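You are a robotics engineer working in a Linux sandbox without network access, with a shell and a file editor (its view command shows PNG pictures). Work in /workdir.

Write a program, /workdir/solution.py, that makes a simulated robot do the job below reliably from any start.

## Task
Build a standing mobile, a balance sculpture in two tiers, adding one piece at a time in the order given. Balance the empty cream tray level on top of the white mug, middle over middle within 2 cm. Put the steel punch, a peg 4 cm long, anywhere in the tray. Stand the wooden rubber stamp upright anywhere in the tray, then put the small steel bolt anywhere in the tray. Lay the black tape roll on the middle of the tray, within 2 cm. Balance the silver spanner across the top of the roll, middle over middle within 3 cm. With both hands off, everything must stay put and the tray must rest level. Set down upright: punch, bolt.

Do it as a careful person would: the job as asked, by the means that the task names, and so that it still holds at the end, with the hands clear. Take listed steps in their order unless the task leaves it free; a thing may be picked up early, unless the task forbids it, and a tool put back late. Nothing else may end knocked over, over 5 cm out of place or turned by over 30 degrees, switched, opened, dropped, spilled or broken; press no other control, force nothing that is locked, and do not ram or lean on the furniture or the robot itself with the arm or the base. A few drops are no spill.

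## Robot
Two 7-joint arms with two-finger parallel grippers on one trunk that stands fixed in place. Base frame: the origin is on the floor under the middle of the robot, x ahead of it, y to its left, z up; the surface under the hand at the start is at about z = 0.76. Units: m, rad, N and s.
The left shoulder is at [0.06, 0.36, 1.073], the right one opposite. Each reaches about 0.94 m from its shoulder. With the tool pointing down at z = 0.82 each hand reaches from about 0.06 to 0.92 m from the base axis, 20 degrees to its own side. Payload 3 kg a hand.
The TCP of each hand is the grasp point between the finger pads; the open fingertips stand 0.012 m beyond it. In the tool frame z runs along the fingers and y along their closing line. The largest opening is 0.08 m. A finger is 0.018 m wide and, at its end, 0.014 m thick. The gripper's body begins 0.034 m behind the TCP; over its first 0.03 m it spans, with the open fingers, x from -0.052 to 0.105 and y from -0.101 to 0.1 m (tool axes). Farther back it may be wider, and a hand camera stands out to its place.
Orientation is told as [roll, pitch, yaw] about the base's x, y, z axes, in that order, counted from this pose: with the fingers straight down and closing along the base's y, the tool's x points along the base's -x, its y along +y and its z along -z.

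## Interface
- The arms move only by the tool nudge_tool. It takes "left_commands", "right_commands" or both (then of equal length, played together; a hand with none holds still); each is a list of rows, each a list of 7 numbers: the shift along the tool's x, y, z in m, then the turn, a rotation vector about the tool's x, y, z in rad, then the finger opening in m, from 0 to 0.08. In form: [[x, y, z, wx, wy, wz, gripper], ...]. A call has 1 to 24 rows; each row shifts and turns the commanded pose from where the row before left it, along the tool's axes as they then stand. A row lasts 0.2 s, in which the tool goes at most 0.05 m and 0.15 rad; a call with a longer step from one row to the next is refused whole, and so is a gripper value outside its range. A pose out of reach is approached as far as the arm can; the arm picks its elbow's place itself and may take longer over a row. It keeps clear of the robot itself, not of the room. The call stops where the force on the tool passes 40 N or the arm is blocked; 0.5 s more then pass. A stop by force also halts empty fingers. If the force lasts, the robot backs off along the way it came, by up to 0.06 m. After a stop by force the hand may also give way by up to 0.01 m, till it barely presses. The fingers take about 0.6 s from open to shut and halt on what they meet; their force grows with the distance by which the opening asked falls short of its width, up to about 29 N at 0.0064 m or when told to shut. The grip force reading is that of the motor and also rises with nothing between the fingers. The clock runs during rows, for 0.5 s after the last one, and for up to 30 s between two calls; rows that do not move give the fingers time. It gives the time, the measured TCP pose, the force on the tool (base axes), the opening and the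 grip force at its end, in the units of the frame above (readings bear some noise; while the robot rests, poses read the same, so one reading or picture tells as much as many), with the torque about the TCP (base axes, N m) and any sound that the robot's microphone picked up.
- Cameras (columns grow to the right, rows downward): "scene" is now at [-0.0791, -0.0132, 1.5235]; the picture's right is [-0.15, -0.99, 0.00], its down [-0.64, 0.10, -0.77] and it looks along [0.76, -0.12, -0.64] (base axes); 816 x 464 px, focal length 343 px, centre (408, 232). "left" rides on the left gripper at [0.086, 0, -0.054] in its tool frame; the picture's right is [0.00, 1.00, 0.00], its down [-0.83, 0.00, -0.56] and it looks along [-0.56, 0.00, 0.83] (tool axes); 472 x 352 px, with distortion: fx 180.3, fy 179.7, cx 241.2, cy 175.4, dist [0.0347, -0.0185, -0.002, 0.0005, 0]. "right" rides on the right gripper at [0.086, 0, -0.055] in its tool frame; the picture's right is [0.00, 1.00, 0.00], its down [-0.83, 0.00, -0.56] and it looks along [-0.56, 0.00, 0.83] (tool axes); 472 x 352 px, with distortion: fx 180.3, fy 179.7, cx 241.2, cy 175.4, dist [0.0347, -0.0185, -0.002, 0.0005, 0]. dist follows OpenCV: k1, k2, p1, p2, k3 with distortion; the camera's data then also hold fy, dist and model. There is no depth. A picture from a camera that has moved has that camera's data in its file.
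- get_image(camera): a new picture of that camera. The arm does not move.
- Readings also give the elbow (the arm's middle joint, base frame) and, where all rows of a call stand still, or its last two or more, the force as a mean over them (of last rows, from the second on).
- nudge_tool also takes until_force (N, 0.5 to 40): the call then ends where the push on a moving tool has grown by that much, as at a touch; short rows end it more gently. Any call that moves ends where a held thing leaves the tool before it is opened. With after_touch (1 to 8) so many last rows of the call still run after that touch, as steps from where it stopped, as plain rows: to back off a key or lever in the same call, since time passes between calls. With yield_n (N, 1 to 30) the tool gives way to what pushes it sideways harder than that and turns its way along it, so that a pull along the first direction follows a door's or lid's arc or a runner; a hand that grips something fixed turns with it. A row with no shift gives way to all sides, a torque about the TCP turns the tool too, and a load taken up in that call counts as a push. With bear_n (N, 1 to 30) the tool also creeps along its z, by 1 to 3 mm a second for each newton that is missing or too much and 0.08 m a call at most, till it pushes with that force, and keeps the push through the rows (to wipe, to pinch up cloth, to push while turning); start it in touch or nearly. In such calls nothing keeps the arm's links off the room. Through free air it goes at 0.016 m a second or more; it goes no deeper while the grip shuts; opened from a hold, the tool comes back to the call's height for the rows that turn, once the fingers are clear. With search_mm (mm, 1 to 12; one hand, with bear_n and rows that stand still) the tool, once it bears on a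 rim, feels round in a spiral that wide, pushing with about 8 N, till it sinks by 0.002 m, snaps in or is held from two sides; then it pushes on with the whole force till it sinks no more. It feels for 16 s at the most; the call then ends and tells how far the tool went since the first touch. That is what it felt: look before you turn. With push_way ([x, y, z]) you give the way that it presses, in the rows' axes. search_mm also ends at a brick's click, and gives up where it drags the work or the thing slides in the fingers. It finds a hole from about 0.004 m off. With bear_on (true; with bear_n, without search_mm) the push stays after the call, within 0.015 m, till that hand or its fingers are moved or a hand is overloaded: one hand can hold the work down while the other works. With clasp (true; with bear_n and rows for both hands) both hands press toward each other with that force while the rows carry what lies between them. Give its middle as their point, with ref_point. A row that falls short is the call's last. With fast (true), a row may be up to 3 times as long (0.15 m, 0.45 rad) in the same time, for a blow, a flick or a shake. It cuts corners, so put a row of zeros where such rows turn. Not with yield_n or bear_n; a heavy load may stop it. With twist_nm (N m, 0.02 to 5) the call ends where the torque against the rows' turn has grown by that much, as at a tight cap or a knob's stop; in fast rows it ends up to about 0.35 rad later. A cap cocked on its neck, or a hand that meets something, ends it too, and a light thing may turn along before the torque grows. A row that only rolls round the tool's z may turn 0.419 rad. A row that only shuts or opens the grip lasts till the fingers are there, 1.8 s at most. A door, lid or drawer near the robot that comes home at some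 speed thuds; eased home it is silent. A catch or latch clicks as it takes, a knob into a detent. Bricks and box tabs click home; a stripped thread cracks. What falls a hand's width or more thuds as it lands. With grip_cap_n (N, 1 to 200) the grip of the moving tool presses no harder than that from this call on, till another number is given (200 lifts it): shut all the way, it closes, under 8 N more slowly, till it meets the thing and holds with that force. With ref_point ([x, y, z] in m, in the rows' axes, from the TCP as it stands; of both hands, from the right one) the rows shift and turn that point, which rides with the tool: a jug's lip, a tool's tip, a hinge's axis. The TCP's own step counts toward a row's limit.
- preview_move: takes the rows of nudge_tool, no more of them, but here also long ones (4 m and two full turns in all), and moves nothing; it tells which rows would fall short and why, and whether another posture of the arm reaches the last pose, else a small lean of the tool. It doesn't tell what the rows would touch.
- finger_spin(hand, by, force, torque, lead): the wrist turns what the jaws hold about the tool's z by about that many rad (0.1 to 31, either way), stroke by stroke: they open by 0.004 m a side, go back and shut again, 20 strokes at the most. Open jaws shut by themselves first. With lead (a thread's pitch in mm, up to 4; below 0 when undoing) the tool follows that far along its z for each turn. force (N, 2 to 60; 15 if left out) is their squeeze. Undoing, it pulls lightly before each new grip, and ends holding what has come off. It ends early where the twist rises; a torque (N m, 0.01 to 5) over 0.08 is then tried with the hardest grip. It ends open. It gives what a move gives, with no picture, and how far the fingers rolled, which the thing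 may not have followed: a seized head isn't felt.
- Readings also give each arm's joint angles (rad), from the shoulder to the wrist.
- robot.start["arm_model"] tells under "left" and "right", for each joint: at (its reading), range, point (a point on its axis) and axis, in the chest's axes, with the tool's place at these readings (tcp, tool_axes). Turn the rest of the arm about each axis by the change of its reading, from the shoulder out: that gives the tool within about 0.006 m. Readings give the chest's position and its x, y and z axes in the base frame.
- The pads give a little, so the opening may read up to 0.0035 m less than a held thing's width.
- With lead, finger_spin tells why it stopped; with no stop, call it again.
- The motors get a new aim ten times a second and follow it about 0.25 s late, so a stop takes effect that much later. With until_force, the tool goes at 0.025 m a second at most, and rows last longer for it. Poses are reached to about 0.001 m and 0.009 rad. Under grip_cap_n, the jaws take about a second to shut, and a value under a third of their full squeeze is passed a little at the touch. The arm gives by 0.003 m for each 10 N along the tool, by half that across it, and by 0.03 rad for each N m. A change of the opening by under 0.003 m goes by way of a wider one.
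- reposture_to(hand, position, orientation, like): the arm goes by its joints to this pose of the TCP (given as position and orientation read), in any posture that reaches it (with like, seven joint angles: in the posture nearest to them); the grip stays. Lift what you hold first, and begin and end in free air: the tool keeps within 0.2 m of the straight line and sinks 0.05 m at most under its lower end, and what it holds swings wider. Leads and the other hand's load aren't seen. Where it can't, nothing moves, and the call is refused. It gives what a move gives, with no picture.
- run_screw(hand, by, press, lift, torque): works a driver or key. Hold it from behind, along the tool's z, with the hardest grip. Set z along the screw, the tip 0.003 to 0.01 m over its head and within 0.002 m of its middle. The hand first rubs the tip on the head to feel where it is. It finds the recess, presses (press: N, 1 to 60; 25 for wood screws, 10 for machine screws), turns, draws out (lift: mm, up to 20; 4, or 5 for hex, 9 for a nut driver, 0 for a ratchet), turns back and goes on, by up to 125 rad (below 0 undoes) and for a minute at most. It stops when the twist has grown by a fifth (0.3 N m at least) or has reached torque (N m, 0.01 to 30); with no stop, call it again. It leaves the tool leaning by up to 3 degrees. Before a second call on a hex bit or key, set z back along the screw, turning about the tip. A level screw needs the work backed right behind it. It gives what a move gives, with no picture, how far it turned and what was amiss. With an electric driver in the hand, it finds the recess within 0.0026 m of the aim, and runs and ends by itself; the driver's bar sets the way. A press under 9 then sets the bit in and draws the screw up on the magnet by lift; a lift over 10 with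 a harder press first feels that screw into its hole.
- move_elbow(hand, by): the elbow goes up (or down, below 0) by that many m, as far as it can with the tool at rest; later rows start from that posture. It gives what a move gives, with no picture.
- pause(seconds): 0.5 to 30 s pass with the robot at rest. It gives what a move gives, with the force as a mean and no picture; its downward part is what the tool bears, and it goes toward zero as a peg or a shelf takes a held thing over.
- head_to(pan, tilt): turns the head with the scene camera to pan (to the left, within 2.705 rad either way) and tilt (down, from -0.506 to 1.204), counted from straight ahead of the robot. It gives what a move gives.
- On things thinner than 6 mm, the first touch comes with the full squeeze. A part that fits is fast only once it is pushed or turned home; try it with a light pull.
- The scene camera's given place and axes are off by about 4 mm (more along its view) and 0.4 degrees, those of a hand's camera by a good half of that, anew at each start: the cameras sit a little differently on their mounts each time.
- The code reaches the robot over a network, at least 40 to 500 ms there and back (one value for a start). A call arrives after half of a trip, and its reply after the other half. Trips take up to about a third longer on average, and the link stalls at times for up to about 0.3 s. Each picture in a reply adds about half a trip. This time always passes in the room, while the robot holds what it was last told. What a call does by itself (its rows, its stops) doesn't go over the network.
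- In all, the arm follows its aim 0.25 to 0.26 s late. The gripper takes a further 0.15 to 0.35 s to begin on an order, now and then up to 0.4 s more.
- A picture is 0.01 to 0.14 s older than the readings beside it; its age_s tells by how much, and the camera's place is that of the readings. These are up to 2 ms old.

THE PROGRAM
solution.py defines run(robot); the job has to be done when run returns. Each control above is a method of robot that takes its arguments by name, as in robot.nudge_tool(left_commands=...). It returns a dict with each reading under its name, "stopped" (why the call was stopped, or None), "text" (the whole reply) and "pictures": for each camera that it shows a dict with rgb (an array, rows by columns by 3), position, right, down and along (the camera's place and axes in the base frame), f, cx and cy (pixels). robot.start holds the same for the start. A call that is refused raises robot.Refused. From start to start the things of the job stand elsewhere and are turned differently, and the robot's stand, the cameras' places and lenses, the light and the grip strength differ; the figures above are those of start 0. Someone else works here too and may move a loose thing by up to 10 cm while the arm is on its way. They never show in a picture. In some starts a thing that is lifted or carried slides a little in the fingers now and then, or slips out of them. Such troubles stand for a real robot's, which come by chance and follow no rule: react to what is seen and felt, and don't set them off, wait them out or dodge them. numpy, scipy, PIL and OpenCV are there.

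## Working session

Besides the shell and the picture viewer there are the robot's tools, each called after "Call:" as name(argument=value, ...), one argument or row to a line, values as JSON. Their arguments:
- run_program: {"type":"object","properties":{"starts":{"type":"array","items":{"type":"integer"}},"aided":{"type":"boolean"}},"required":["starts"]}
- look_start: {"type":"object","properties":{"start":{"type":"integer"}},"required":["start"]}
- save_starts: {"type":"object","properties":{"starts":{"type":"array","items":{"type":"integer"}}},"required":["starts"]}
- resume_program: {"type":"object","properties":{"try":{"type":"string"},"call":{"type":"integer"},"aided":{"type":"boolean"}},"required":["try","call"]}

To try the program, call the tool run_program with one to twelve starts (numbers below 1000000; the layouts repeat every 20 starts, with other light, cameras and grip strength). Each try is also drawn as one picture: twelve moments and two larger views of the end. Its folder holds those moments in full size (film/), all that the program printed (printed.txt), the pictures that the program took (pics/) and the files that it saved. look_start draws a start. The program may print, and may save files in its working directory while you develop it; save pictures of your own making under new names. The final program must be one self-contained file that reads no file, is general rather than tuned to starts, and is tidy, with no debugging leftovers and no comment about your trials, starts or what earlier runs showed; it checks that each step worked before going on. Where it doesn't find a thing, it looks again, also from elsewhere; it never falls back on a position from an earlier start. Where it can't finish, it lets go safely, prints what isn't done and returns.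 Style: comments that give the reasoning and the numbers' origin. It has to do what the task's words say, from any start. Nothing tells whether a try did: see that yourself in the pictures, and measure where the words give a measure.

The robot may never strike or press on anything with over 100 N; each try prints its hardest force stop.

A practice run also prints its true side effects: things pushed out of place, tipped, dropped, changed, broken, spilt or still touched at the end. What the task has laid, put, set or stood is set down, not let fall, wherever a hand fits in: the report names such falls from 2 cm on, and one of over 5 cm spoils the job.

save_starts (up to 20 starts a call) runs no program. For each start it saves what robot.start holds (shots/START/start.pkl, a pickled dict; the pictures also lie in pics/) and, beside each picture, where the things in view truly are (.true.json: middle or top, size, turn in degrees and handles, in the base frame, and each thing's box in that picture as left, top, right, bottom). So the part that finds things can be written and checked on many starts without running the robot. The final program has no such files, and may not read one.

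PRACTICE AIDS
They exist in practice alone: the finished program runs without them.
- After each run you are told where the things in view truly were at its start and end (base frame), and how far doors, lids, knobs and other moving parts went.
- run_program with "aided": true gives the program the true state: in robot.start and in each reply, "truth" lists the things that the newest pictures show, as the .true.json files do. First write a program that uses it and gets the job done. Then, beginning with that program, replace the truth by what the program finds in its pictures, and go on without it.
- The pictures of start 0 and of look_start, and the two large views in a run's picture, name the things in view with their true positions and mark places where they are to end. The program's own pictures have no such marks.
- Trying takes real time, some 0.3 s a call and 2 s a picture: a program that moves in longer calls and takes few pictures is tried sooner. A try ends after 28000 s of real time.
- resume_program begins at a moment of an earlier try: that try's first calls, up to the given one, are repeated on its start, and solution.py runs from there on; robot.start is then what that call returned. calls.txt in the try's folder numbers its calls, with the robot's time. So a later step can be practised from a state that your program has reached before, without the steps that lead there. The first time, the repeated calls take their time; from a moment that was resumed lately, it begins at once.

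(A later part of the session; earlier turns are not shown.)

Call:
run_program(
  starts=[0,1,7,8,10,16],
  aided=true,
)

```text
start 0: the program ran to its end; ended at 427 s after 240 calls; force stops 0; side effects: none; picture: runs/005_start0/film.png
truly, at the start (base frame, m): sample tray middle [0.605, -0.278, 0.772], turned 90.0 degrees; mug middle [0.655, 0.006, 0.807], turned 63.0 degrees; spare punch middle [0.61, 0.329, 0.78], turned 40.0 degrees; sample tray top [0.605, -0.278, 0.764], turned 90.0 degrees; rubber stamp middle [0.635, 0.277, 0.795], turned 139.0 degrees; cover bolt middle [0.553, -0.096, 0.773], turned 37.0 degrees; duct tape middle [0.833, 0.154, 0.784], turned -178.0 degrees; spanner middle [0.503, 0.381, 0.764], turned 90.0 degrees
truly, at the end (base frame, m): sample tray middle [0.646, -0.01, 0.867], turned 30.0 degrees; mug middle [0.655, 0.006, 0.807], turned 63.0 degrees; spare punch middle [0.606, 0.058, 0.879], turned -95.0 degrees; rubber stamp middle [0.687, -0.082, 0.894], turned -150.0 degrees; cover bolt middle [0.568, 0.012, 0.872], turned 68.0 degrees; duct tape middle [0.646, -0.01, 0.883], turned 91.0 degrees; spanner middle [0.647, -0.01, 0.909], turned 30.0 degrees
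ap 0.0038
placed tray off by [-0.4  0.9 -0.5] tilt 0
relay punch
punch left score 0.0139 pick [0.61  0.329 0.788] yaw 120 pitch 26 place [0.68  0.41  0.788] yaw -15
gap 0.0093
   [97] ["stopped in row 14 (left hand): the force on the tool changed by as much as was asked; the commanded pose now lies on the row's line, as far along as the tool got"]
touch True [0.7 0.4 0.3] gap 0.0093
placed punch off by [0. 0. 0.] tilt 0
punch left score 0.0237 pick [0.68  0.41  0.788] yaw -60 pitch 0 place [0.606 0.059 0.887] yaw -60
gap 0.0092
   [124] ["stopped in row 14 (left hand): the force on the tool changed by as much as was asked; the commanded pose now lies on the row's line, as far along as the tool got"]
touch True [ 0.1 -0.5 -0.1] gap 0.0092
placed punch off by [-0.  -1.3  0.5] tilt 0
stamp left score 0.0308 pick [0.635 0.277 0.815] yaw -131 pitch 0 place [ 0.687 -0.081  0.914] yaw -60
gap 0.024
   [152] ["stopped in row 15 (left hand): the force on the tool changed by as much as was asked; the commanded pose now lies on the row's line, as far along as the tool got"]
touch True [ 0.1 -0.3  0.1] gap 0.0242
placed stamp off by [0.  0.  0.5] tilt 0
bolt right score 0.0222 pick [ 0.47  -0.098  0.781] yaw 30 pitch 0 place [0.568 0.014 0.88 ] yaw 45
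gap 0.0073
   [176] ["stopped in row 14 (right hand): the force on the tool changed by as much as was asked; the commanded pose now lies on the row's line, as far along as the tool got"]
touch True [ 0.6 -1.   0.6] gap 0.0073
placed bolt off by [ 0.5 -2.   0.5] tilt 0
roll left score 0.0236 pick [0.792 0.178 0.794] yaw -120 pitch 0 place [0.67  0.031 0.893] yaw 150
gap 0.0205
   [205] ["stopped in row 13 (left hand): the force on the tool changed by as much as was asked; the commanded pose now lies on the row's line, as far along as the tool got"]
touch True [ 0.4 -0.9  1.1] gap 0.0205
placed roll off by [0.  0.  0.5] tilt 0
spanner left score 0.0150 pick [0.503 0.381 0.774] yaw 90 pitch 0 place [ 0.646 -0.01   0.92 ] yaw 30
gap 0.0127
   [234] ["stopped in row 15 (left hand): the force on the tool changed by as much as was asked; the commanded pose now lies on the row's line, as far along as the tool got"]
touch True [ 0.7  0.9 -0.8] gap 0.0127
placed spanner off by [ 1.  0. -2.] tilt 1
END {'tray': ([-0.0, 1.0, 95.0], 0), 'mug': ([0.0, 0.0, 0.0], 0), 'punch': ([-40.0, 69.0, 99.0], 0), 'stamp': ([41.0, -71.0, 99.0], 0), 'bolt': ([-78.0, 23.0, 99.0], 0), 'roll': ([-0.0, 1.0, 99.0], 0), 'spanner': ([1.0, 1.0, 145.0], 1)}

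start 1: the program ran to its end; ended at 433 s after 240 calls; force stops 0; side effects: none; picture: runs/005_start1/film.png
truly, at the start (base frame, m): sample tray middle [0.573, -0.336, 0.772], turned 90.0 degrees; mug middle [0.644, -0.097, 0.807], turned 68.0 degrees; spare punch middle [0.63, 0.27, 0.78], turned 92.0 degrees; sample tray top [0.573, -0.336, 0.764], turned 90.0 degrees; rubber stamp middle [0.58, 0.318, 0.795], turned 179.0 degrees; cover bolt middle [0.714, 0.076, 0.773], turned 6.0 degrees; duct tape middle [0.787, 0.186, 0.784], turned -173.0 degrees; spanner middle [0.66, 0.458, 0.764], turned 90.0 degrees
truly, at the end (base frame, m): sample tray middle [0.637, -0.116, 0.867], turned -157.0 degrees; mug middle [0.644, -0.097, 0.807], turned 68.0 degrees; spare punch middle [0.606, -0.043, 0.879], turned 32.0 degrees; rubber stamp middle [0.67, -0.191, 0.894], turned -157.0 degrees; cover bolt middle [0.561, -0.082, 0.872], turned -38.0 degrees; duct tape middle [0.636, -0.116, 0.883], turned 142.0 degrees; spanner middle [0.635, -0.117, 0.909], turned 23.0 degrees
2
placed punch off by [0. 1. 0.] tilt 0
punch left score 0.0210 pick [0.8   0.381 0.788] yaw -75 pitch 0 place [ 0.606 -0.042  0.887] yaw -75
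gap 0.0091
   [108] ["stopped in row 13 (left hand): the force on the tool changed by as much as was asked; the commanded pose now lies on the row's line, as far along as the tool got"]
touch True [ 0.6 -0.4  0.3] gap 0.0091
placed punch off by [ 0.3 -0.6  0.5] tilt 0
relay stamp
stamp left score 0.0349 pick [0.58  0.318 0.815] yaw -31 pitch 0 place [0.56  0.2   0.815] yaw -45
gap 0.024
   [131] ["stopped in row 14 (left hand): the force on the tool changed by as much as was asked; the commanded pose now lies on the row's line, as far along as the tool got"]
touch True [ 1.8  0.1 -0.3] gap 0.024
placed stamp off by [2. 1. 0.] tilt 0
stamp right score 0.0334 pick [0.562 0.201 0.815] yaw 75 pitch 0 place [ 0.669 -0.191  0.914] yaw 113
gap 0.0239
   [159] ["stopped in row 13 (right hand): the force on the tool changed by as much as was asked; the commanded pose now lies on the row's line, as far along as the tool got"]
touch True [ 0.6 -0.   0.6] gap 0.0239
placed stamp off by [1.  0.5 0.5] tilt 0
bolt right score 0.0220 pick [0.621 0.139 0.781] yaw 30 pitch 0 place [ 0.562 -0.083  0.88 ] yaw 45
gap 0.0071
   [182] ["stopped in row 13 (right hand): the force on the tool changed by as much as was asked; the commanded pose now lies on the row's line, as far along as the tool got"]
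touch True [-0.6  0.8  0.3] gap 0.0071
placed bolt off by [-1.   0.7  0.5] tilt 0
roll left score 0.0211 pick [0.787 0.234 0.794] yaw 180 pitch 0 place [ 0.671 -0.082  0.893] yaw 135
gap 0.0198
   [208] ["stopped in row 13 (left hand): the force on the tool changed by as much as was asked; the commanded pose now lies on the row's line, as far along as the tool got"]
touch True [-0.8  0.5  0.3] gap 0.0198
placed roll off by [-1.   0.   0.5] tilt 0
spanner left score 0.0142 pick [0.66  0.458 0.774] yaw 90 pitch 0 place [ 0.636 -0.116  0.92 ] yaw 23
gap 0.0128
   [233] ["stopped in row 15 (left hand): the force on the tool changed by as much as was asked; the commanded pose now lies on the row's line, as far along as the tool got"]
touch True [-0.4 -0.9 -1. ] gap 0.0127
placed spanner off by [-1. -1. -2.] tilt 0
END {'tray': ([0.0, -1.0, 95.0], 0), 'mug': ([0.0, 0.0, 0.0], 0), 'punch': ([-31.0, 72.0, 99.0], 0), 'stamp': ([33.0, -76.0, 99.0], 0), 'bolt': ([-76.0, 33.0, 99.0], 0), 'roll': ([-1.0, -1.0, 99.0], 0), 'spanner': ([-2.0, -2.0, 145.0], 0)}

start 7: the program ran to its end; ended at 369 s after 192 calls; force stops 0; side effects: none; picture: runs/005_start7/film.png
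truly, at the start (base frame, m): sample tray middle [0.529, -0.411, 0.772], turned 90.0 degrees; mug middle [0.66, -0.178, 0.807], turned 121.0 degrees; spare punch middle [0.607, 0.171, 0.78], turned 98.0 degrees; sample tray top [0.529, -0.411, 0.764], turned 90.0 degrees; rubber stamp middle [0.672, 0.256, 0.795], turned -38.0 degrees; cover bolt middle [0.576, -0.023, 0.773], turned 147.0 degrees; duct tape middle [0.887, 0.23, 0.786], turned 89.0 degrees; spanner middle [0.511, 0.421, 0.764], turned 90.0 degrees; mouse shell middle [0.84, -0.311, 0.774], turned -17.0 degrees
truly, at the end (base frame, m): sample tray middle [0.669, -0.195, 0.867], turned -165.0 degrees; mug middle [0.66, -0.178, 0.807], turned 121.0 degrees; spare punch middle [0.648, -0.118, 0.879], turned 128.0 degrees; rubber stamp middle [0.69, -0.274, 0.894], turned 15.0 degrees; cover bolt middle [0.599, -0.152, 0.872], turned -137.0 degrees; duct tape middle [0.669, -0.195, 0.883], turned -76.0 degrees; spanner middle [0.511, 0.421, 0.764], turned 90.0 degrees; degreaser spray trigger middle [0.586, -1.01, 0.94], turned to -0.0 degrees (shut 0.0, open 20.0); sponge middle [0.58, -0.85, 0.776]; degreaser spray middle [0.58, -0.98, 0.872], turned 100.0 degrees
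truly, parts that move: press ram slides from 0 (shut) to 31 (open) mm: 0 at the start, 0 to 0 on the way, 0 at the end; tally counter zeroing knob turns from 0 (shut) to 36000 (open) degrees: 0 at the start, 0 to 0 on the way, 0 at the end; degreaser spray trigger turns from 0 (shut) to 20 (open) degrees: -0 at the start, -0 to -0 on the way, -0 at the end
pose now lies on the row's line, as far along as the tool got"]
touch True [-0.1 -0.3  0.4] gap 0.0092
placed punch off by [-0.3 -0.3  0.5] tilt 0
relay stamp
stamp left score 0.0349 pick [0.672 0.256 0.815] yaw -38 pitch 0 place [0.59  0.17  0.815] yaw -45
gap 0.0242
   [76] ["stopped in row 14 (left hand): the force on the tool changed by as much as was asked; the commanded pose now lies on the row's line, as far along as the tool got"]
touch True [ 0.9 -0.3 -0.1] gap 0.0242
placed stamp off by [1. 0. 0.] tilt 0
stamp right score 0.0336 pick [0.591 0.17  0.815] yaw 45 pitch 0 place [ 0.69  -0.274  0.914] yaw 105
gap 0.0244
   [102] ["stopped in row 12 (right hand): the force on the tool changed by as much as was asked; the commanded pose now lies on the row's line, as far along as the tool got"]
touch True [-0.4  0.1  1. ] gap 0.0241
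placed stamp off by [-0.2  0.2  0.5] tilt 0
bolt left score 0.0212 pick [ 0.576 -0.023  0.781] yaw -75 pitch 0 place [ 0.599 -0.152  0.88 ] yaw -0
gap 0.0073
   [128] ["stopped in row 15 (left hand): the force on the tool changed by as much as was asked; the commanded pose now lies on the row's line, as far along as the tool got"]
touch True [-0.6 -0.3  0.4] gap 0.0073
placed bolt off by [-0.4 -0.5  0.5] tilt 0
relay roll
roll left score 0.0256 pick [0.853 0.196 0.796] yaw -45 pitch -14 place [0.676 0.076 0.794] yaw -45
gap 0.0178
   [153] ["stopped in row 11 (left hand): the force on the tool changed by as much as was asked; the commanded pose now lies on the row's line, as far along as the tool got"]
touch True [-0.6  0.2  2.4] gap 0.018
placed roll off by [-1.  0.  0.] tilt 0
roll right score 0.0234 pick [0.668 0.086 0.794] yaw -60 pitch 0 place [ 0.703 -0.161  0.893] yaw 135
gap 0.0207
   [180] ["stopped in row 13 (right hand): the force on the tool changed by as much as was asked; the commanded pose now lies on the row's line, as far along as the tool got"]
touch True [0.1 0.4 0.9] gap 0.0207
placed roll off by [0.  0.  0.5] tilt 0
relay spanner
TROUBLE no free spot for the spanner
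relay spanner
TROUBLE no free spot for the spanner
relay spanner
TROUBLE no free spot for the spanner
relay spanner
TROUBLE no free spot for the spanner
relay spanner
TROUBLE no free spot for the spanner
END {'tray': ([-1.0, -1.0, 95.0], 0), 'mug': ([0.0, 0.0, 0.0], 0), 'punch': ([-22.0, 76.0, 99.0], 0), 'stamp': ([20.0, -80.0, 99.0], 0), 'bolt': ([-71.0, 42.0, 99.0], 0), 'roll': ([-1.0, -1.0, 99.0], 0), 'spanner': ([-159.0, 615.0, 0.0], 1)}

start 8: the program ran to its end; ended at 365 s after 236 calls; force stops 0; side effects: none; picture: runs/005_start8/film.png
truly, at the start (base frame, m): sample tray middle [0.592, -0.466, 0.772], turned 90.0 degrees; mug middle [0.656, -0.307, 0.807], turned -9.0 degrees; spare punch middle [0.585, 0.134, 0.78], turned -86.0 degrees; sample tray top [0.592, -0.466, 0.764], turned 90.0 degrees; rubber stamp middle [0.586, 0.04, 0.795], turned -116.0 degrees; cover bolt middle [0.546, -0.036, 0.773], turned 40.0 degrees; duct tape middle [0.78, 0.089, 0.784], turned -179.0 degrees; spanner middle [0.622, 0.441, 0.764], turned 90.0 degrees; mouse shell middle [0.909, 0.308, 0.782], turned 62.0 degrees
truly, at the end (base frame, m): sample tray middle [0.637, -0.304, 0.867], turned 5.0 degrees; mug middle [0.656, -0.307, 0.807], turned -9.0 degrees; spare punch middle [0.644, -0.384, 0.879], turned -132.0 degrees; rubber stamp middle [0.628, -0.222, 0.894], turned -174.0 degrees; cover bolt middle [0.587, -0.369, 0.872], turned 41.0 degrees; duct tape middle [0.637, -0.304, 0.883], turned -178.0 degrees; spanner middle [0.637, -0.304, 0.909], turned 5.0 degrees
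truly, parts that move: tally counter zeroing knob turns from 0 (shut) to 36000 (open) degrees: 0 at the start, 0 to 0 on the way, 0 at the end; tally counter key slides from 0 (shut) to 7 (open) mm: -0 at the start, -0 to -0 on the way, -0 at the end
re 0.0334 pick [0.622 0.441 0.774] yaw 90 pitch 0 place [0.56  0.23  0.774] yaw -0
gap 0.0127
   [160] TRUTH spanner in hand moved by [  1.   1. -35.] mm, yaw -1, tilt 1->1 t=257.5 L[0.6217, 0.4411, 0.8082] R[0.3048, -0.739, 1.0728]
   [161] ['stopped in row 1 (left hand): the held thing left the tool; the commanded pose is now the measured one']
TROUBLE the left hand was stopped: stopped in row 1 (left hand): the held thing left the tool; the commanded pose is now the measured one
0.0 (array([[ 0.01745241, -0.9998477 ,  0.        ,  0.62      ],
       [ 0.9998477 ,  0.01745241,  0.        ,  0.442     ],
       [-0.        ,  0.        ,  1.        ,  0.76      ],
       [ 0.        ,  0.        ,  0.        ,  1.        ]]), 1)
relay spanner
spanner left score 0.0334 pick [0.62  0.442 0.774] yaw 89 pitch 0 place [0.56  0.23  0.774] yaw -0
gap 0.0126
   [179] ['stopped in row 12 (left hand): the held thing left the tool; the commanded pose is now the measured one']
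   [179] TRUTH spanner in hand moved by [ 53.  61. -54.] mm, yaw 33, tilt 2->1 t=279.6 L[0.5856, 0.2849, 0.8273] R[0.3046, -0.7395, 1.0724]
TROUBLE the left hand was stopped: stopped in row 12 (left hand): the held thing left the tool; the commanded pose is now the measured one
0.0 (array([[ 0.51503807, -0.8571673 ,  0.        ,  0.607     ],
       [ 0.8571673 ,  0.51503807,  0.        ,  0.364     ],
       [-0.        ,  0.        ,  1.        ,  0.76      ],
       [ 0.        ,  0.        ,  0.        ,  1.        ]]), 1)
relay spanner
spanner left score 0.0338 pick [0.607 0.364 0.774] yaw 59 pitch 0 place [0.56  0.23  0.774] yaw -0
gap 0.0128
   [204] ["stopped in row 15 (left hand): the force on the tool changed by as much as was asked; the commanded pose now lies on the row's line, as far along as the tool got"]
touch True [ 0.8  0.4 -0.2] gap 0.0128
placed spanner off by [1. 0. 0.] tilt 1
spanner right score 0.0140 pick [0.561 0.23  0.774] yaw 1 pitch 0 place [ 0.637 -0.304  0.92 ] yaw 5
gap 0.0127
   [230] ["stopped in row 15 (right hand): the force on the tool changed by as much as was asked; the commanded pose now lies on the row's line, as far along as the tool got"]
touch True [ 0.3  0.1 -1.1] gap 0.0127
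placed spanner off by [ 0.  0. -2.] tilt 1
END {'tray': ([-0.0, 0.0, 95.0], 0), 'mug': ([0.0, 0.0, 0.0], 0), 'punch': ([7.0, -80.0, 99.0], 0), 'stamp': ([-9.0, 82.0, 99.0], 0), 'bolt': ([-50.0, -65.0, 99.0], 0), 'roll': ([-0.0, 0.0, 99.0], 0), 'spanner': ([-0.0, 0.0, 145.0], 1)}

start 10: the program ran to its end; ended at 428 s after 241 calls; force stops 0; side effects: none; picture: runs/005_start10/film.png
truly, at the start (base frame, m): sample tray middle [0.626, -0.38, 0.772], turned 90.0 degrees; mug middle [0.706, -0.161, 0.807], turned -83.0 degrees; spare punch middle [0.606, -0.098, 0.78], turned 136.0 degrees; sample tray top [0.626, -0.38, 0.764], turned 90.0 degrees; rubber stamp middle [0.673, 0.2, 0.795], turned 16.0 degrees; cover bolt middle [0.513, 0.089, 0.773], turned 52.0 degrees; duct tape middle [0.808, 0.093, 0.784], turned -93.0 degrees; spanner middle [0.703, 0.063, 0.764], turned 90.0 degrees; mouse shell middle [0.959, 0.308, 0.782], turned 62.0 degrees
truly, at the end (base frame, m): sample tray middle [0.703, -0.142, 0.867], turned 19.0 degrees; mug middle [0.706, -0.161, 0.807], turned -83.0 degrees; spare punch middle [0.677, -0.067, 0.879], turned 92.0 degrees; sample tray top [0.703, -0.142, 0.859], turned 19.0 degrees; rubber stamp middle [0.73, -0.22, 0.894], turned 19.0 degrees; duct tape middle [0.704, -0.143, 0.883], turned -63.0 degrees; spanner middle [0.704, -0.142, 0.909], turned 19.0 degrees
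 [-1.  -0.6  0.5] tilt 0
relay stamp
stamp left score 0.0349 pick [0.673 0.2   0.815] yaw -44 pitch 0 place [0.56  0.2   0.815] yaw -45
gap 0.0241
   [112] ["stopped in row 14 (left hand): the force on the tool changed by as much as was asked; the commanded pose now lies on the row's line, as far along as the tool got"]
touch True [-0.2  0.7  0.3] gap 0.0241
placed stamp off by [-1.  1.  0.] tilt 0
stamp right score 0.0336 pick [0.559 0.201 0.815] yaw 105 pitch 0 place [ 0.73  -0.22   0.914] yaw 109
gap 0.0237
   [138] ["stopped in row 14 (right hand): the force on the tool changed by as much as was asked; the commanded pose now lies on the row's line, as far along as the tool got"]
touch True [-0.3  0.3 -0. ] gap 0.0237
placed stamp off by [ 0.3 -0.5  0.5] tilt 0
bolt right score 0.0219 pick [0.513 0.089 0.781] yaw 30 pitch 0 place [ 0.631 -0.104  0.88 ] yaw 30
gap 0.007
   [160] ["stopped in row 14 (right hand): the force on the tool changed by as much as was asked; the commanded pose now lies on the row's line, as far along as the tool got"]
touch True [0.3 0.  0.4] gap 0.007
placed bolt off by [-0.5  0.5  0.5] tilt 0
roll left score 0.0198 pick [0.762 0.081 0.794] yaw -75 pitch -14 place [ 0.669 -0.176  0.893] yaw -45
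gap 0.0185
   [182] ["stopped in row 13 (left hand): the force on the tool changed by as much as was asked; the commanded pose now lies on the row's line, as far along as the tool got"]
touch True [ 0.3 -0.7  1.3] gap 0.0183
placed roll off by [ 1.  -1.   0.5] tilt 0
relay spanner
spanner left score 0.0231 pick [0.703 0.063 0.774] yaw -90 pitch 0 place [0.62  0.11  0.774] yaw -135
gap 0.0125
   [207] ["stopped in row 15 (left hand): the force on the tool changed by as much as was asked; the commanded pose now lies on the row's line, as far along as the tool got"]
touch True [ 0.4 -0.4 -0.2] gap 0.0125
placed spanner off by [0. 0. 0.] tilt 1
spanner right score 0.0156 pick [0.62  0.11  0.774] yaw 46 pitch 0 place [ 0.704 -0.143  0.92 ] yaw 19
gap 0.0127
   [235] ["stopped in row 16 (right hand): the force on the tool changed by as much as was asked; the commanded pose now lies on the row's line, as far along as the tool got"]
touch True [-0.   0.3 -2. ] gap 0.0127
placed spanner off by [ 0.  1. -2.] tilt 1
END {'tray': ([-1.0, 0.0, 95.0], 0), 'mug': ([0.0, 0.0, 0.0], 0), 'punch': ([-27.0, 75.0, 99.0], 0), 'stamp': ([26.0, -78.0, 99.0], 0), 'bolt': ([-74.0, 39.0, 99.0], 0), 'roll': ([0.0, -1.0, 99.0], 0), 'spanner': ([0.0, 0.0, 145.0], 1)}

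start 16: the program ran to its end; ended at 348 s after 220 calls; force stops 0; side effects: none; picture: runs/005_start16/film.png
truly, at the start (base frame, m): sample tray middle [0.046, -0.807, 0.772], turned 45.0 degrees; mug middle [0.389, -0.533, 0.807], turned -64.0 degrees; spare punch middle [0.48, -0.291, 0.78], turned -116.0 degrees; sample tray top [0.046, -0.807, 0.764], turned 45.0 degrees; rubber stamp middle [0.656, -0.365, 0.795], turned 46.0 degrees; cover bolt middle [0.513, -0.499, 0.773], turned -74.0 degrees; duct tape middle [0.673, -0.646, 0.786], turned 41.0 degrees; spanner middle [0.742, -0.153, 0.764], turned 45.0 degrees; counting dish middle [0.191, -1.054, 0.781], turned 45.0 degrees; mouse shell middle [0.339, -0.92, 0.774], turned -62.0 degrees
truly, at the end (base frame, m): sample tray middle [0.381, -0.517, 0.867], turned -25.0 degrees; mug middle [0.389, -0.533, 0.807], turned -64.0 degrees; spare punch middle [0.415, -0.445, 0.879], turned -131.0 degrees; sample tray top [0.381, -0.517, 0.859], turned -25.0 degrees; rubber stamp middle [0.347, -0.591, 0.894], turned -25.0 degrees; cover bolt middle [0.457, -0.486, 0.872], turned 89.0 degrees; duct tape middle [0.381, -0.517, 0.883], turned 30.0 degrees; spanner middle [0.38, -0.516, 0.909], turned -25.0 degrees; mouse shell middle [0.339, -0.92, 0.774], turned -62.0 degrees; button insert middle [0.454, -0.954, 0.798], turned 127.0 degrees; button insert middle [0.452, -0.96, 0.792], turned 116.0 degrees; button insert middle [0.496, -0.926, 0.78], turned 88.0 degrees; button insert middle [0.466, -0.945, 0.773], turned -151.0 degrees; button insert middle [0.448, -0.977, 0.787], turned -69.0 degrees; button insert middle [0.496, -0.932, 0.775], turned 11.0 degrees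; button insert middle [0.512, -0.903, 0.768], turned -47.0 degrees
truly, parts that move: press ram slides from 0 (shut) to 31 (open) mm: 0 at the start, 0 to 0 on the way, 0 at the end; press lever turns from 0 (shut) to 110 (open) degrees: -0 at the start, -0 to -0 on the way, -0 at the end
 asked; the commanded pose now lies on the row's line, as far along as the tool got"]
touch True [ 0.7 -1.1  0.1] gap 0.0041
placed tray off by [ 0.3 -1.1 -0.5] tilt 0
punch right score 0.0154 pick [ 0.48  -0.291  0.788] yaw 75 pitch 14 place [ 0.415 -0.444  0.887] yaw 60
gap 0.0095
   [104] ["stopped in row 14 (right hand): the force on the tool changed by as much as was asked; the commanded pose now lies on the row's line, as far along as the tool got"]
touch True [-0.8 -0.1  0.4] gap 0.0095
placed punch off by [-0.8 -0.5  0.5] tilt 0
stamp right score 0.0289 pick [ 0.656 -0.365  0.815] yaw 136 pitch 0 place [ 0.346 -0.591  0.914] yaw 65
gap 0.0242
   [127] ["stopped in row 13 (right hand): the force on the tool changed by as much as was asked; the commanded pose now lies on the row's line, as far along as the tool got"]
touch True [0.4 0.3 1. ] gap 0.0242
placed stamp off by [0.7 0.3 0.5] tilt 0
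bolt right score 0.0219 pick [ 0.62  -0.489  0.781] yaw -45 pitch 0 place [ 0.457 -0.486  0.88 ] yaw -15
gap 0.0073
   [154] ["stopped in row 16 (right hand): the force on the tool changed by as much as was asked; the commanded pose now lies on the row's line, as far along as the tool got"]
touch True [-0.5 -0.5 -0.1] gap 0.0073
placed bolt off by [-0.1  0.3  0.5] tilt 0
roll right score 0.0241 pick [ 0.714 -0.622  0.796] yaw 120 pitch 0 place [ 0.429 -0.517  0.893] yaw 90
   [162] TRUTH roll  moved by [13. 65. -2.] mm, yaw 4, tilt 2->0 t=262.3 L[0.301, 0.7382, 1.0742] R[0.7148, -0.6234, 0.8328]
roll right score 0.0242 pick [ 0.732 -0.569  0.794] yaw 105 pitch 0 place [ 0.429 -0.517  0.893] yaw 90
gap 0.0206
   [190] ["stopped in row 13 (right hand): the force on the tool changed by as much as was asked; the commanded pose now lies on the row's line, as far along as the tool got"]
touch True [-0.1  0.   1.4] gap 0.0206
placed roll off by [0.  0.  0.5] tilt 0
spanner right score 0.0117 pick [ 0.742 -0.153  0.775] yaw 45 pitch 14 place [ 0.381 -0.517  0.922] yaw -25
gap 0.0127
   [214] ["stopped in row 14 (right hand): the force on the tool changed by as much as was asked; the commanded pose now lies on the row's line, as far along as the tool got"]
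touch True [-1.2  0.1 -1.2] gap 0.0127
placed spanner off by [-1.  1. -2.] tilt 1
END {'tray': ([0.0, -1.0, 95.0], 0), 'mug': ([0.0, 0.0, 0.0], 0), 'punch': ([34.0, 71.0, 99.0], 0), 'stamp': ([-34.0, -75.0, 99.0], 0), 'bolt': ([76.0, 30.0, 99.0], 0), 'roll': ([0.0, -1.0, 99.0], 0), 'spanner': ([-1.0, -0.0, 145.0], 1)}
```

```bash
cd /workdir; ls; ls src dev runs; cat src/a_geometry.py src/b_arm.py
```

```text
dev
pics
runs
shots
solution.py
src
start0
view
dev:
base.py
fake.py
mont.py

runs:
002_start0
003_start0
004_start0
005_start0
005_start1
005_start10
005_start16
005_start7
005_start8

src:
a_geometry.py
b_arm.py
c_plan.py
d_view.py
e_job0.py
x_aided.py
import itertools
from collections import namedtuple

import cv2
import numpy as np
from scipy import ndimage, optimize, spatial
from scipy.spatial.transform import Rotation

# --------------------------------------------------------------------------------------
# Frames. Every pose is a 4 x 4 matrix in the base frame; lengths in m, angles in rad.
# --------------------------------------------------------------------------------------

BENCH_Z = 0.76                               # height of the work surface, from the brief
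UP = np.array([0.0, 0.0, 1.0])
FINGERS_DOWN = np.diag([-1.0, 1.0, -1.0, 1.0])   # the tool's axes at roll = pitch = yaw = 0


def frame(position=(0, 0, 0), yaw=0.0, pitch=0.0, roll=0.0):
    pose = np.eye(4)
    cy, sy, cp, sp = np.cos(yaw), np.sin(yaw), np.cos(pitch), np.sin(pitch)
    cr, sr = np.cos(roll), np.sin(roll)
    pose[:3, :3] = [[cy * cp, cy * sp * sr - sy * cr, cy * sp * cr + sy * sr],
                    [sy * cp, sy * sp * sr + cy * cr, sy * sp * cr - cy * sr],
                    [-sp, cp * sr, cp * cr]]
    pose[:3, 3] = position
    return pose


def tool_frame(position, yaw, pitch=0.0):
    """A tool pose. A pitch above 0 lifts the camera's side of the hand."""
    return frame(position, yaw, pitch) @ FINGERS_DOWN


def inverse(pose):
    back = np.eye(4)
    back[:3, :3] = pose[:3, :3].T
    back[:3, 3] = -pose[:3, :3].T @ pose[:3, 3]
    return back


def transform(pose, points):
    return np.asarray(points, float) @ pose[:3, :3].T + pose[:3, 3]


def shifted(pose, by):
    moved = pose.copy()
    moved[:3, 3] += by
    return moved


def at_height(pose, z):
    return shifted(pose, (z - pose[2, 3]) * UP)


def yaw_of(pose):
    """Taken from the y axis, which stays level when a tool pitches or a peg lies down."""
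    return np.arctan2(-pose[..., 0, 1], pose[..., 1, 1])


def pitch_of(tool):
    return np.arctan2(tool[2, 0], -tool[2, 2])


def tilt_of(pose):
    return np.arccos(np.clip(pose[2, 2], -1, 1))


def wrap(angle):
    return (angle + np.pi) % (2 * np.pi) - np.pi


def unit(vectors):
    return vectors / np.maximum(np.linalg.norm(vectors, axis=-1, keepdims=True), 1e-9)


def heading(angle):
    return np.array([np.cos(angle), np.sin(angle), 0.0])


def apart(a, b):
    """Horizontal distance between two poses."""
    return np.linalg.norm(a[:2, 3] - b[:2, 3])


def turn_between(a, b):
    """Rotation vector from pose a to pose b, in a's axes."""
    return Rotation.from_matrix(a[:3, :3].T @ b[:3, :3]).as_rotvec()


# --------------------------------------------------------------------------------------
# The things. Each is a stack of upright prisms with a rounded-box section, in a frame
# whose origin is the middle of its underside and whose x runs along its length.
# Overall sizes are the things' own; the inner ones were measured in close-up pictures.
# --------------------------------------------------------------------------------------

Prism = namedtuple("Prism", "half_x half_y corner z0 z1 x wall", defaults=(0.0, 0.0))


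def disc(radius, z0, z1, x=0.0, wall=0.0):
    return Prism(radius, radius, radius, z0, z1, x, wall)


MUG_TOP, TRAY_FLOOR, ROLL_TOP = 0.095, 0.004, 0.048
SHAPES = {
    "mug": [disc(0.039, 0, MUG_TOP, wall=0.004),
            Prism(0.019, 0.007, 0.002, 0.02, 0.085, x=0.058)],
    "tray": [Prism(0.11, 0.095, 0.012, 0, 0.025, wall=0.004),
             Prism(0.106, 0.091, 0.008, 0, TRAY_FLOOR)],
    "punch": [Prism(0.011, 0.008, 0.0005, 0, 0.010), disc(0.005, 0.010, 0.040)],
    "stamp": [Prism(0.026, 0.013, 0.002, 0, 0.020), disc(0.007, 0.020, 0.042),
              disc(0.013, 0.042, 0.070)],
    "bolt": [disc(0.0066, 0, 0.005), disc(0.004, 0.005, 0.026)],
    "roll": [disc(0.0575, 0, ROLL_TOP, wall=0.0195)],
    "spanner": [Prism(0.065, 0.007, 0.001, 0, 0.006), disc(0.012, 0, 0.009, x=-0.075),
                disc(0.015, 0, 0.006, x=0.072)],
}
PIECES = ("punch", "stamp", "bolt", "roll", "spanner")   # what goes on the tray, in order


def section(prism, spacing, inset=0.0):
    """Points round a prism's section, and the outward direction at each."""
    a, b = prism.half_x - inset, prism.half_y - inset
    r = max(prism.corner - inset, 1e-4)
    points, normals = [], []
    for k, (sx, sy) in enumerate(((1, 1), (-1, 1), (-1, -1), (1, -1))):
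        hub = np.array([sx * (a - r), sy * (b - r)])
        n = max(1, int(round(r * np.pi / 2 / spacing)))
        for angle in (k + (np.arange(n) + 0.5) / n) * np.pi / 2:
            normals.append(heading(angle)[:2])
            points.append(hub + r * normals[-1])
        normal, along = heading((k + 1) * np.pi / 2)[:2], heading((k + 2) * np.pi / 2)[:2]
        length = 2 * ((a, b)[k % 2] - r)
        n = int(round(length / spacing))
        for step in (np.arange(n) + 0.5) / max(n, 1):
            normals.append(normal)
            points.append(hub + r * normal + step * length * along)
    return np.array(points) + [prism.x, 0], np.array(normals)


def rim_points(prisms):
    """A thing's upper and lower edges as points 5 mm apart."""
    rings = []
    for prism in prisms:
        for inset in {0.0, prism.wall}:
            ring = section(prism, 0.005, inset)[0]
            rings += [np.c_[ring, np.full(len(ring), z)] for z in (prism.z0, prism.z1)]
    return np.vstack(rings)


RIMS = {name: rim_points(prisms) for name, prisms in SHAPES.items()}


def obstacle_points(things):
    """The things' edges, each continued down to the bench: a hand comes from above, so
    it can't use the space under an overhang."""
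    points = np.vstack([transform(pose, RIMS[name]) for name, pose in things.items()]
                       + [np.zeros((0, 3))])
    cells, index = np.unique(np.round(points[:, :2] / 0.003), axis=0, return_inverse=True)
    tops = np.zeros(len(cells))
    np.maximum.at(tops, index.ravel(), points[:, 2])
    columns = np.c_[cells * 0.003, tops]
    layers = np.vstack([columns - drop * UP for drop in np.arange(0, 0.18, 0.025)])
    return layers[layers[:, 2] > BENCH_Z]


# --------------------------------------------------------------------------------------
# The arms: what they reach, what they would touch, and how they are moved.
# --------------------------------------------------------------------------------------

HANDS = ("left", "right")
SIDE = {"left": 1.0, "right": -1.0}
SHOULDER = {hand: np.array([0.06, 0.36 * SIDE[hand], 1.073]) for hand in HANDS}
# Link lengths from robot.start["arm_model"].
UPPER_ARM, FOREARM, WRIST_OFFSET, WRIST_BACK = 0.3266, 0.3928, 0.088, 0.207
# The last joint's range, counted toward the arm's own side, less 0.3 rad because the arm
# swings its elbow as it likes.
TWIST_RANGE = (-3.35, 1.78)
WIDE_OPEN = 0.08


def arm_posture(hand, tools):
    """Elbow-up posture for each tool pose: (reachable, stretch, twist, wrist, elbow)."""
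    z_axis = tools[:, :3, 2]
    top = tools[:, :3, 3] - WRIST_BACK * z_axis
    forearm = radial = unit((top - SHOULDER[hand]) * [1, 1, 0])
    for _ in range(4):
        outward = unit(forearm - z_axis * np.sum(forearm * z_axis, 1, keepdims=True))
        wrist = top - WRIST_OFFSET * outward
        span = np.linalg.norm(wrist - SHOULDER[hand], axis=1, keepdims=True)
        line = (wrist - SHOULDER[hand]) / span
        above = unit(UP - line * line[:, 2:])
        foot = (UPPER_ARM ** 2 - FOREARM ** 2 + span ** 2) / (2 * span)
        rise = np.sqrt(np.maximum(UPPER_ARM ** 2 - foot ** 2, 0))
        elbow = SHOULDER[hand] + foot * line + rise * above
        # The wrist's offset continues the forearm; where that points along the tool, the
        # arm keeps the offset radial by swinging its elbow.
        forearm = unit(wrist - elbow) + 0.3 * radial
    twist = SIDE[hand] * np.arctan2(-np.sum(outward * tools[:, :3, 1], 1),
                                    -np.sum(outward * tools[:, :3, 0], 1))
    twist = wrap(twist - np.mean(TWIST_RANGE)) + np.mean(TWIST_RANGE)
    span = span[:, 0]
    # From shoulder to wrist the arm spans 0.719 m when straight and about 0.25 m when folded.
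    reachable = ((span > 0.27) & (span < 0.705) & (np.sum(outward * radial, 1) > 0.6)
                 & (twist > TWIST_RANGE[0]) & (twist < TWIST_RANGE[1]))
    return reachable, span, twist, wrist, elbow


def reaches(hand, tool):
    return bool(arm_posture(hand, tool[None])[0][0])


def hand_boxes(opening):
    """The hand as boxes (lowest corner, highest corner) in the tool frame."""
    boxes = [((-0.052, -0.101, -0.105), (0.040, 0.101, -0.034)),    # body
             ((0.030, -0.030, -0.105), (0.105, 0.030, -0.034)),     # camera and its bracket
             ((-0.055, -0.055, -0.270), (0.055, 0.055, -0.105))]    # flange and last link
    # A finger: its tip, then two steps for the slope out to its root.
    for half_width, inner, outer, z0, z1 in ((0.009, 0.0, 0.014, -0.004, 0.012),
                                             (0.010, 0.003, 0.020, -0.016, -0.004),
                                             (0.011, 0.008, 0.027, -0.034, -0.016)):
        near, far = opening / 2 + inner, opening / 2 + outer
        boxes += [((-half_width, near, z0), (half_width, far, z1)),
                  ((-half_width, -far, z0), (half_width, -near, z1))]
    return np.array(boxes)


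def box_distance(points, boxes):
    """Smallest signed distance from any of the points to any of the boxes."""
    if len(points) == 0:
        return np.inf
    middle, half = boxes.mean(1), (boxes[:, 1] - boxes[:, 0]) / 2
    over = np.abs(points[:, None] - middle) - half
    return (np.linalg.norm(np.maximum(over, 0), axis=2) + np.minimum(over.max(2), 0)).min()


def hand_clearance(tool, opening, points):
    local = transform(inverse(tool), points)
    return box_distance(local[np.abs(local[:, :2]).max(1) < 0.14], hand_boxes(opening))


def body_height(tool):
    """How far the hand's body and camera are above the bench."""
    corners = [(x, y, -0.034) for x in (-0.052, 0.105) for y in (-0.03, 0.03)]
    return transform(tool, corners)[:, 2].min() - BENCH_Z


def link_clearance(wrist, elbow, points):
    """Distance from the wrist and forearm, taken as 0.12 m thick and 0.22 m wide."""
    points = points[points[:, 2] > wrist[2] - 0.12]
    if len(points) == 0:
        return np.inf
    along = unit(elbow - wrist)
    across = unit(np.cross(UP, along))
    local = (points - wrist) @ np.array([along, across, np.cross(along, across)]).T
    return np.linalg.norm(local - np.clip(local, [0, -0.05, 0], [FOREARM, 0.05, 0]), axis=1).min() - 0.06


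class Trouble(Exception):
    """A step didn't work; the job goes on from a new look at the bench."""


class Dropped(Trouble):
    """The thing in the hand has left it."""


class Arm:
    """One arm. Each move starts from the measured pose, so errors don't add up."""

    def __init__(self, robot, hand):
        self.robot, self.hand = robot, hand
        self.opening = WIDE_OPEN
        self.read(robot.start)

    def read(self, reply):
        roll, pitch, yaw = reply[self.hand + "_orientation"]
        self.tool = frame(reply[self.hand + "_position"], yaw, pitch, roll) @ FINGERS_DOWN
        self.gap = reply[self.hand + "_finger_gap"]
        self.twist = reply[self.hand + "_joint angles"][6]

    def send(self, rows, **options):
        rows = [[float(v) for v in row] + [float(self.opening)] for row in rows]
        reply = self.robot.nudge_tool(**{self.hand + "_commands": rows}, **options)
        self.read(reply)
        return reply["stopped"]

    def follow(self, path, step, **options):
        """Runs along path(0..1) at up to step m a row. Speeding up and slowing down over
        three rows halves the error at the end and is gentle on the load."""
        samples = [path(s) for s in np.linspace(0, 1, 25)]
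        cost = np.cumsum([0] + [max(np.linalg.norm(b[:3, 3] - a[:3, 3]) / step,
                                    np.linalg.norm(turn_between(a, b)) / 0.13, 1e-6)
                                for a, b in zip(samples, samples[1:])])
        calls = int(np.ceil(cost[-1] / 20))
        for call in range(calls):
            count = int(np.ceil(cost[-1] / calls)) + 3
            speeds = np.minimum(np.minimum(np.arange(count) + 1, np.arange(count, 0, -1)), 4)
            marks = (call + np.cumsum(speeds) / speeds.sum()) / calls * cost[-1]
            rows, before, drift = [], self.tool, self.tool @ inverse(path(0))
            for k, s in enumerate(np.interp(marks, cost, np.linspace(0, 1, 25))):
                after = path(s)
                rows.append([*transform(inverse(before), after[:3, 3]), *turn_between(before, after)])
                before = after
            stopped = self.send(np.clip(rows, [-0.05] * 3 + [-0.15] * 3, [0.05] * 3 + [0.15] * 3), **options)
            if stopped:
                return stopped
        return None

    def move(self, path, step, **options):
        """follow, for moves that should meet nothing."""
        stopped = self.follow(path, step, **options)
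        if stopped:
            raise Trouble(f"the {self.hand} hand was stopped: {stopped}")
        if np.linalg.norm(self.tool[:3, 3] - path(1)[:3, 3]) > 0.012:
            raise Trouble(f"the {self.hand} hand fell short of its aim")

    def line_to(self, aim):
        start, turn = self.tool, turn_between(self.tool, aim)

        def path(s):
            pose = shifted(start, s * (aim[:3, 3] - start[:3, 3]))
            pose[:3, :3] = start[:3, :3] @ Rotation.from_rotvec(s * turn).as_matrix()
            return pose
        return path

    def arc_to(self, aim):
        """A path in polar coordinates about the shoulder: between two reachable poses it
        stays reachable, and the wrist turns the way that avoids its stop."""
        def polar(tool, twist):
            dx, dy = tool[:2, 3] - SHOULDER[self.hand][:2]
            azimuth = np.arctan2(dy, dx)
            guess = SIDE[self.hand] * twist
            turn = guess + wrap(yaw_of(tool) - azimuth - guess)
            return np.array([np.hypot(dx, dy), azimuth, tool[2, 3], turn, pitch_of(tool)])
        start = polar(self.tool, self.twist)
        end = polar(aim, arm_posture(self.hand, aim[None])[2][0])

        def path(s):
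            radius, azimuth, z, turn, pitch = start + s * (end - start)
            place = SHOULDER[self.hand] * [1, 1, 0] + radius * heading(azimuth) + z * UP
            return tool_frame(place, azimuth + turn, pitch)
        return path

    def go(self, aim, step=0.03, **options):
        self.move(self.line_to(aim), step, **options)

    def settle(self, aim):
        """Trims away the millimetre or two by which a longer move misses."""
        for _ in range(3):
            if (np.linalg.norm(self.tool[:3, 3] - aim[:3, 3]) < 0.0008
                    and np.linalg.norm(turn_between(self.tool, aim)) < 0.01):
                return
            self.go(aim, 0.01)

    def set_fingers(self, opening):
        self.opening = opening
        self.send([[0] * 6] * 2)

    def feel_down(self, depth, step, force):
        """Goes straight down by depth at most; tells whether it touched something."""
        count = int(np.ceil(depth / step))
        row = [*(self.tool[:3, :3].T @ (-depth / count * UP)), 0, 0, 0]
        for first in range(0, count, 24):
            if self.send([row] * min(24, count - first), until_force=force):
                return True
        return False
```

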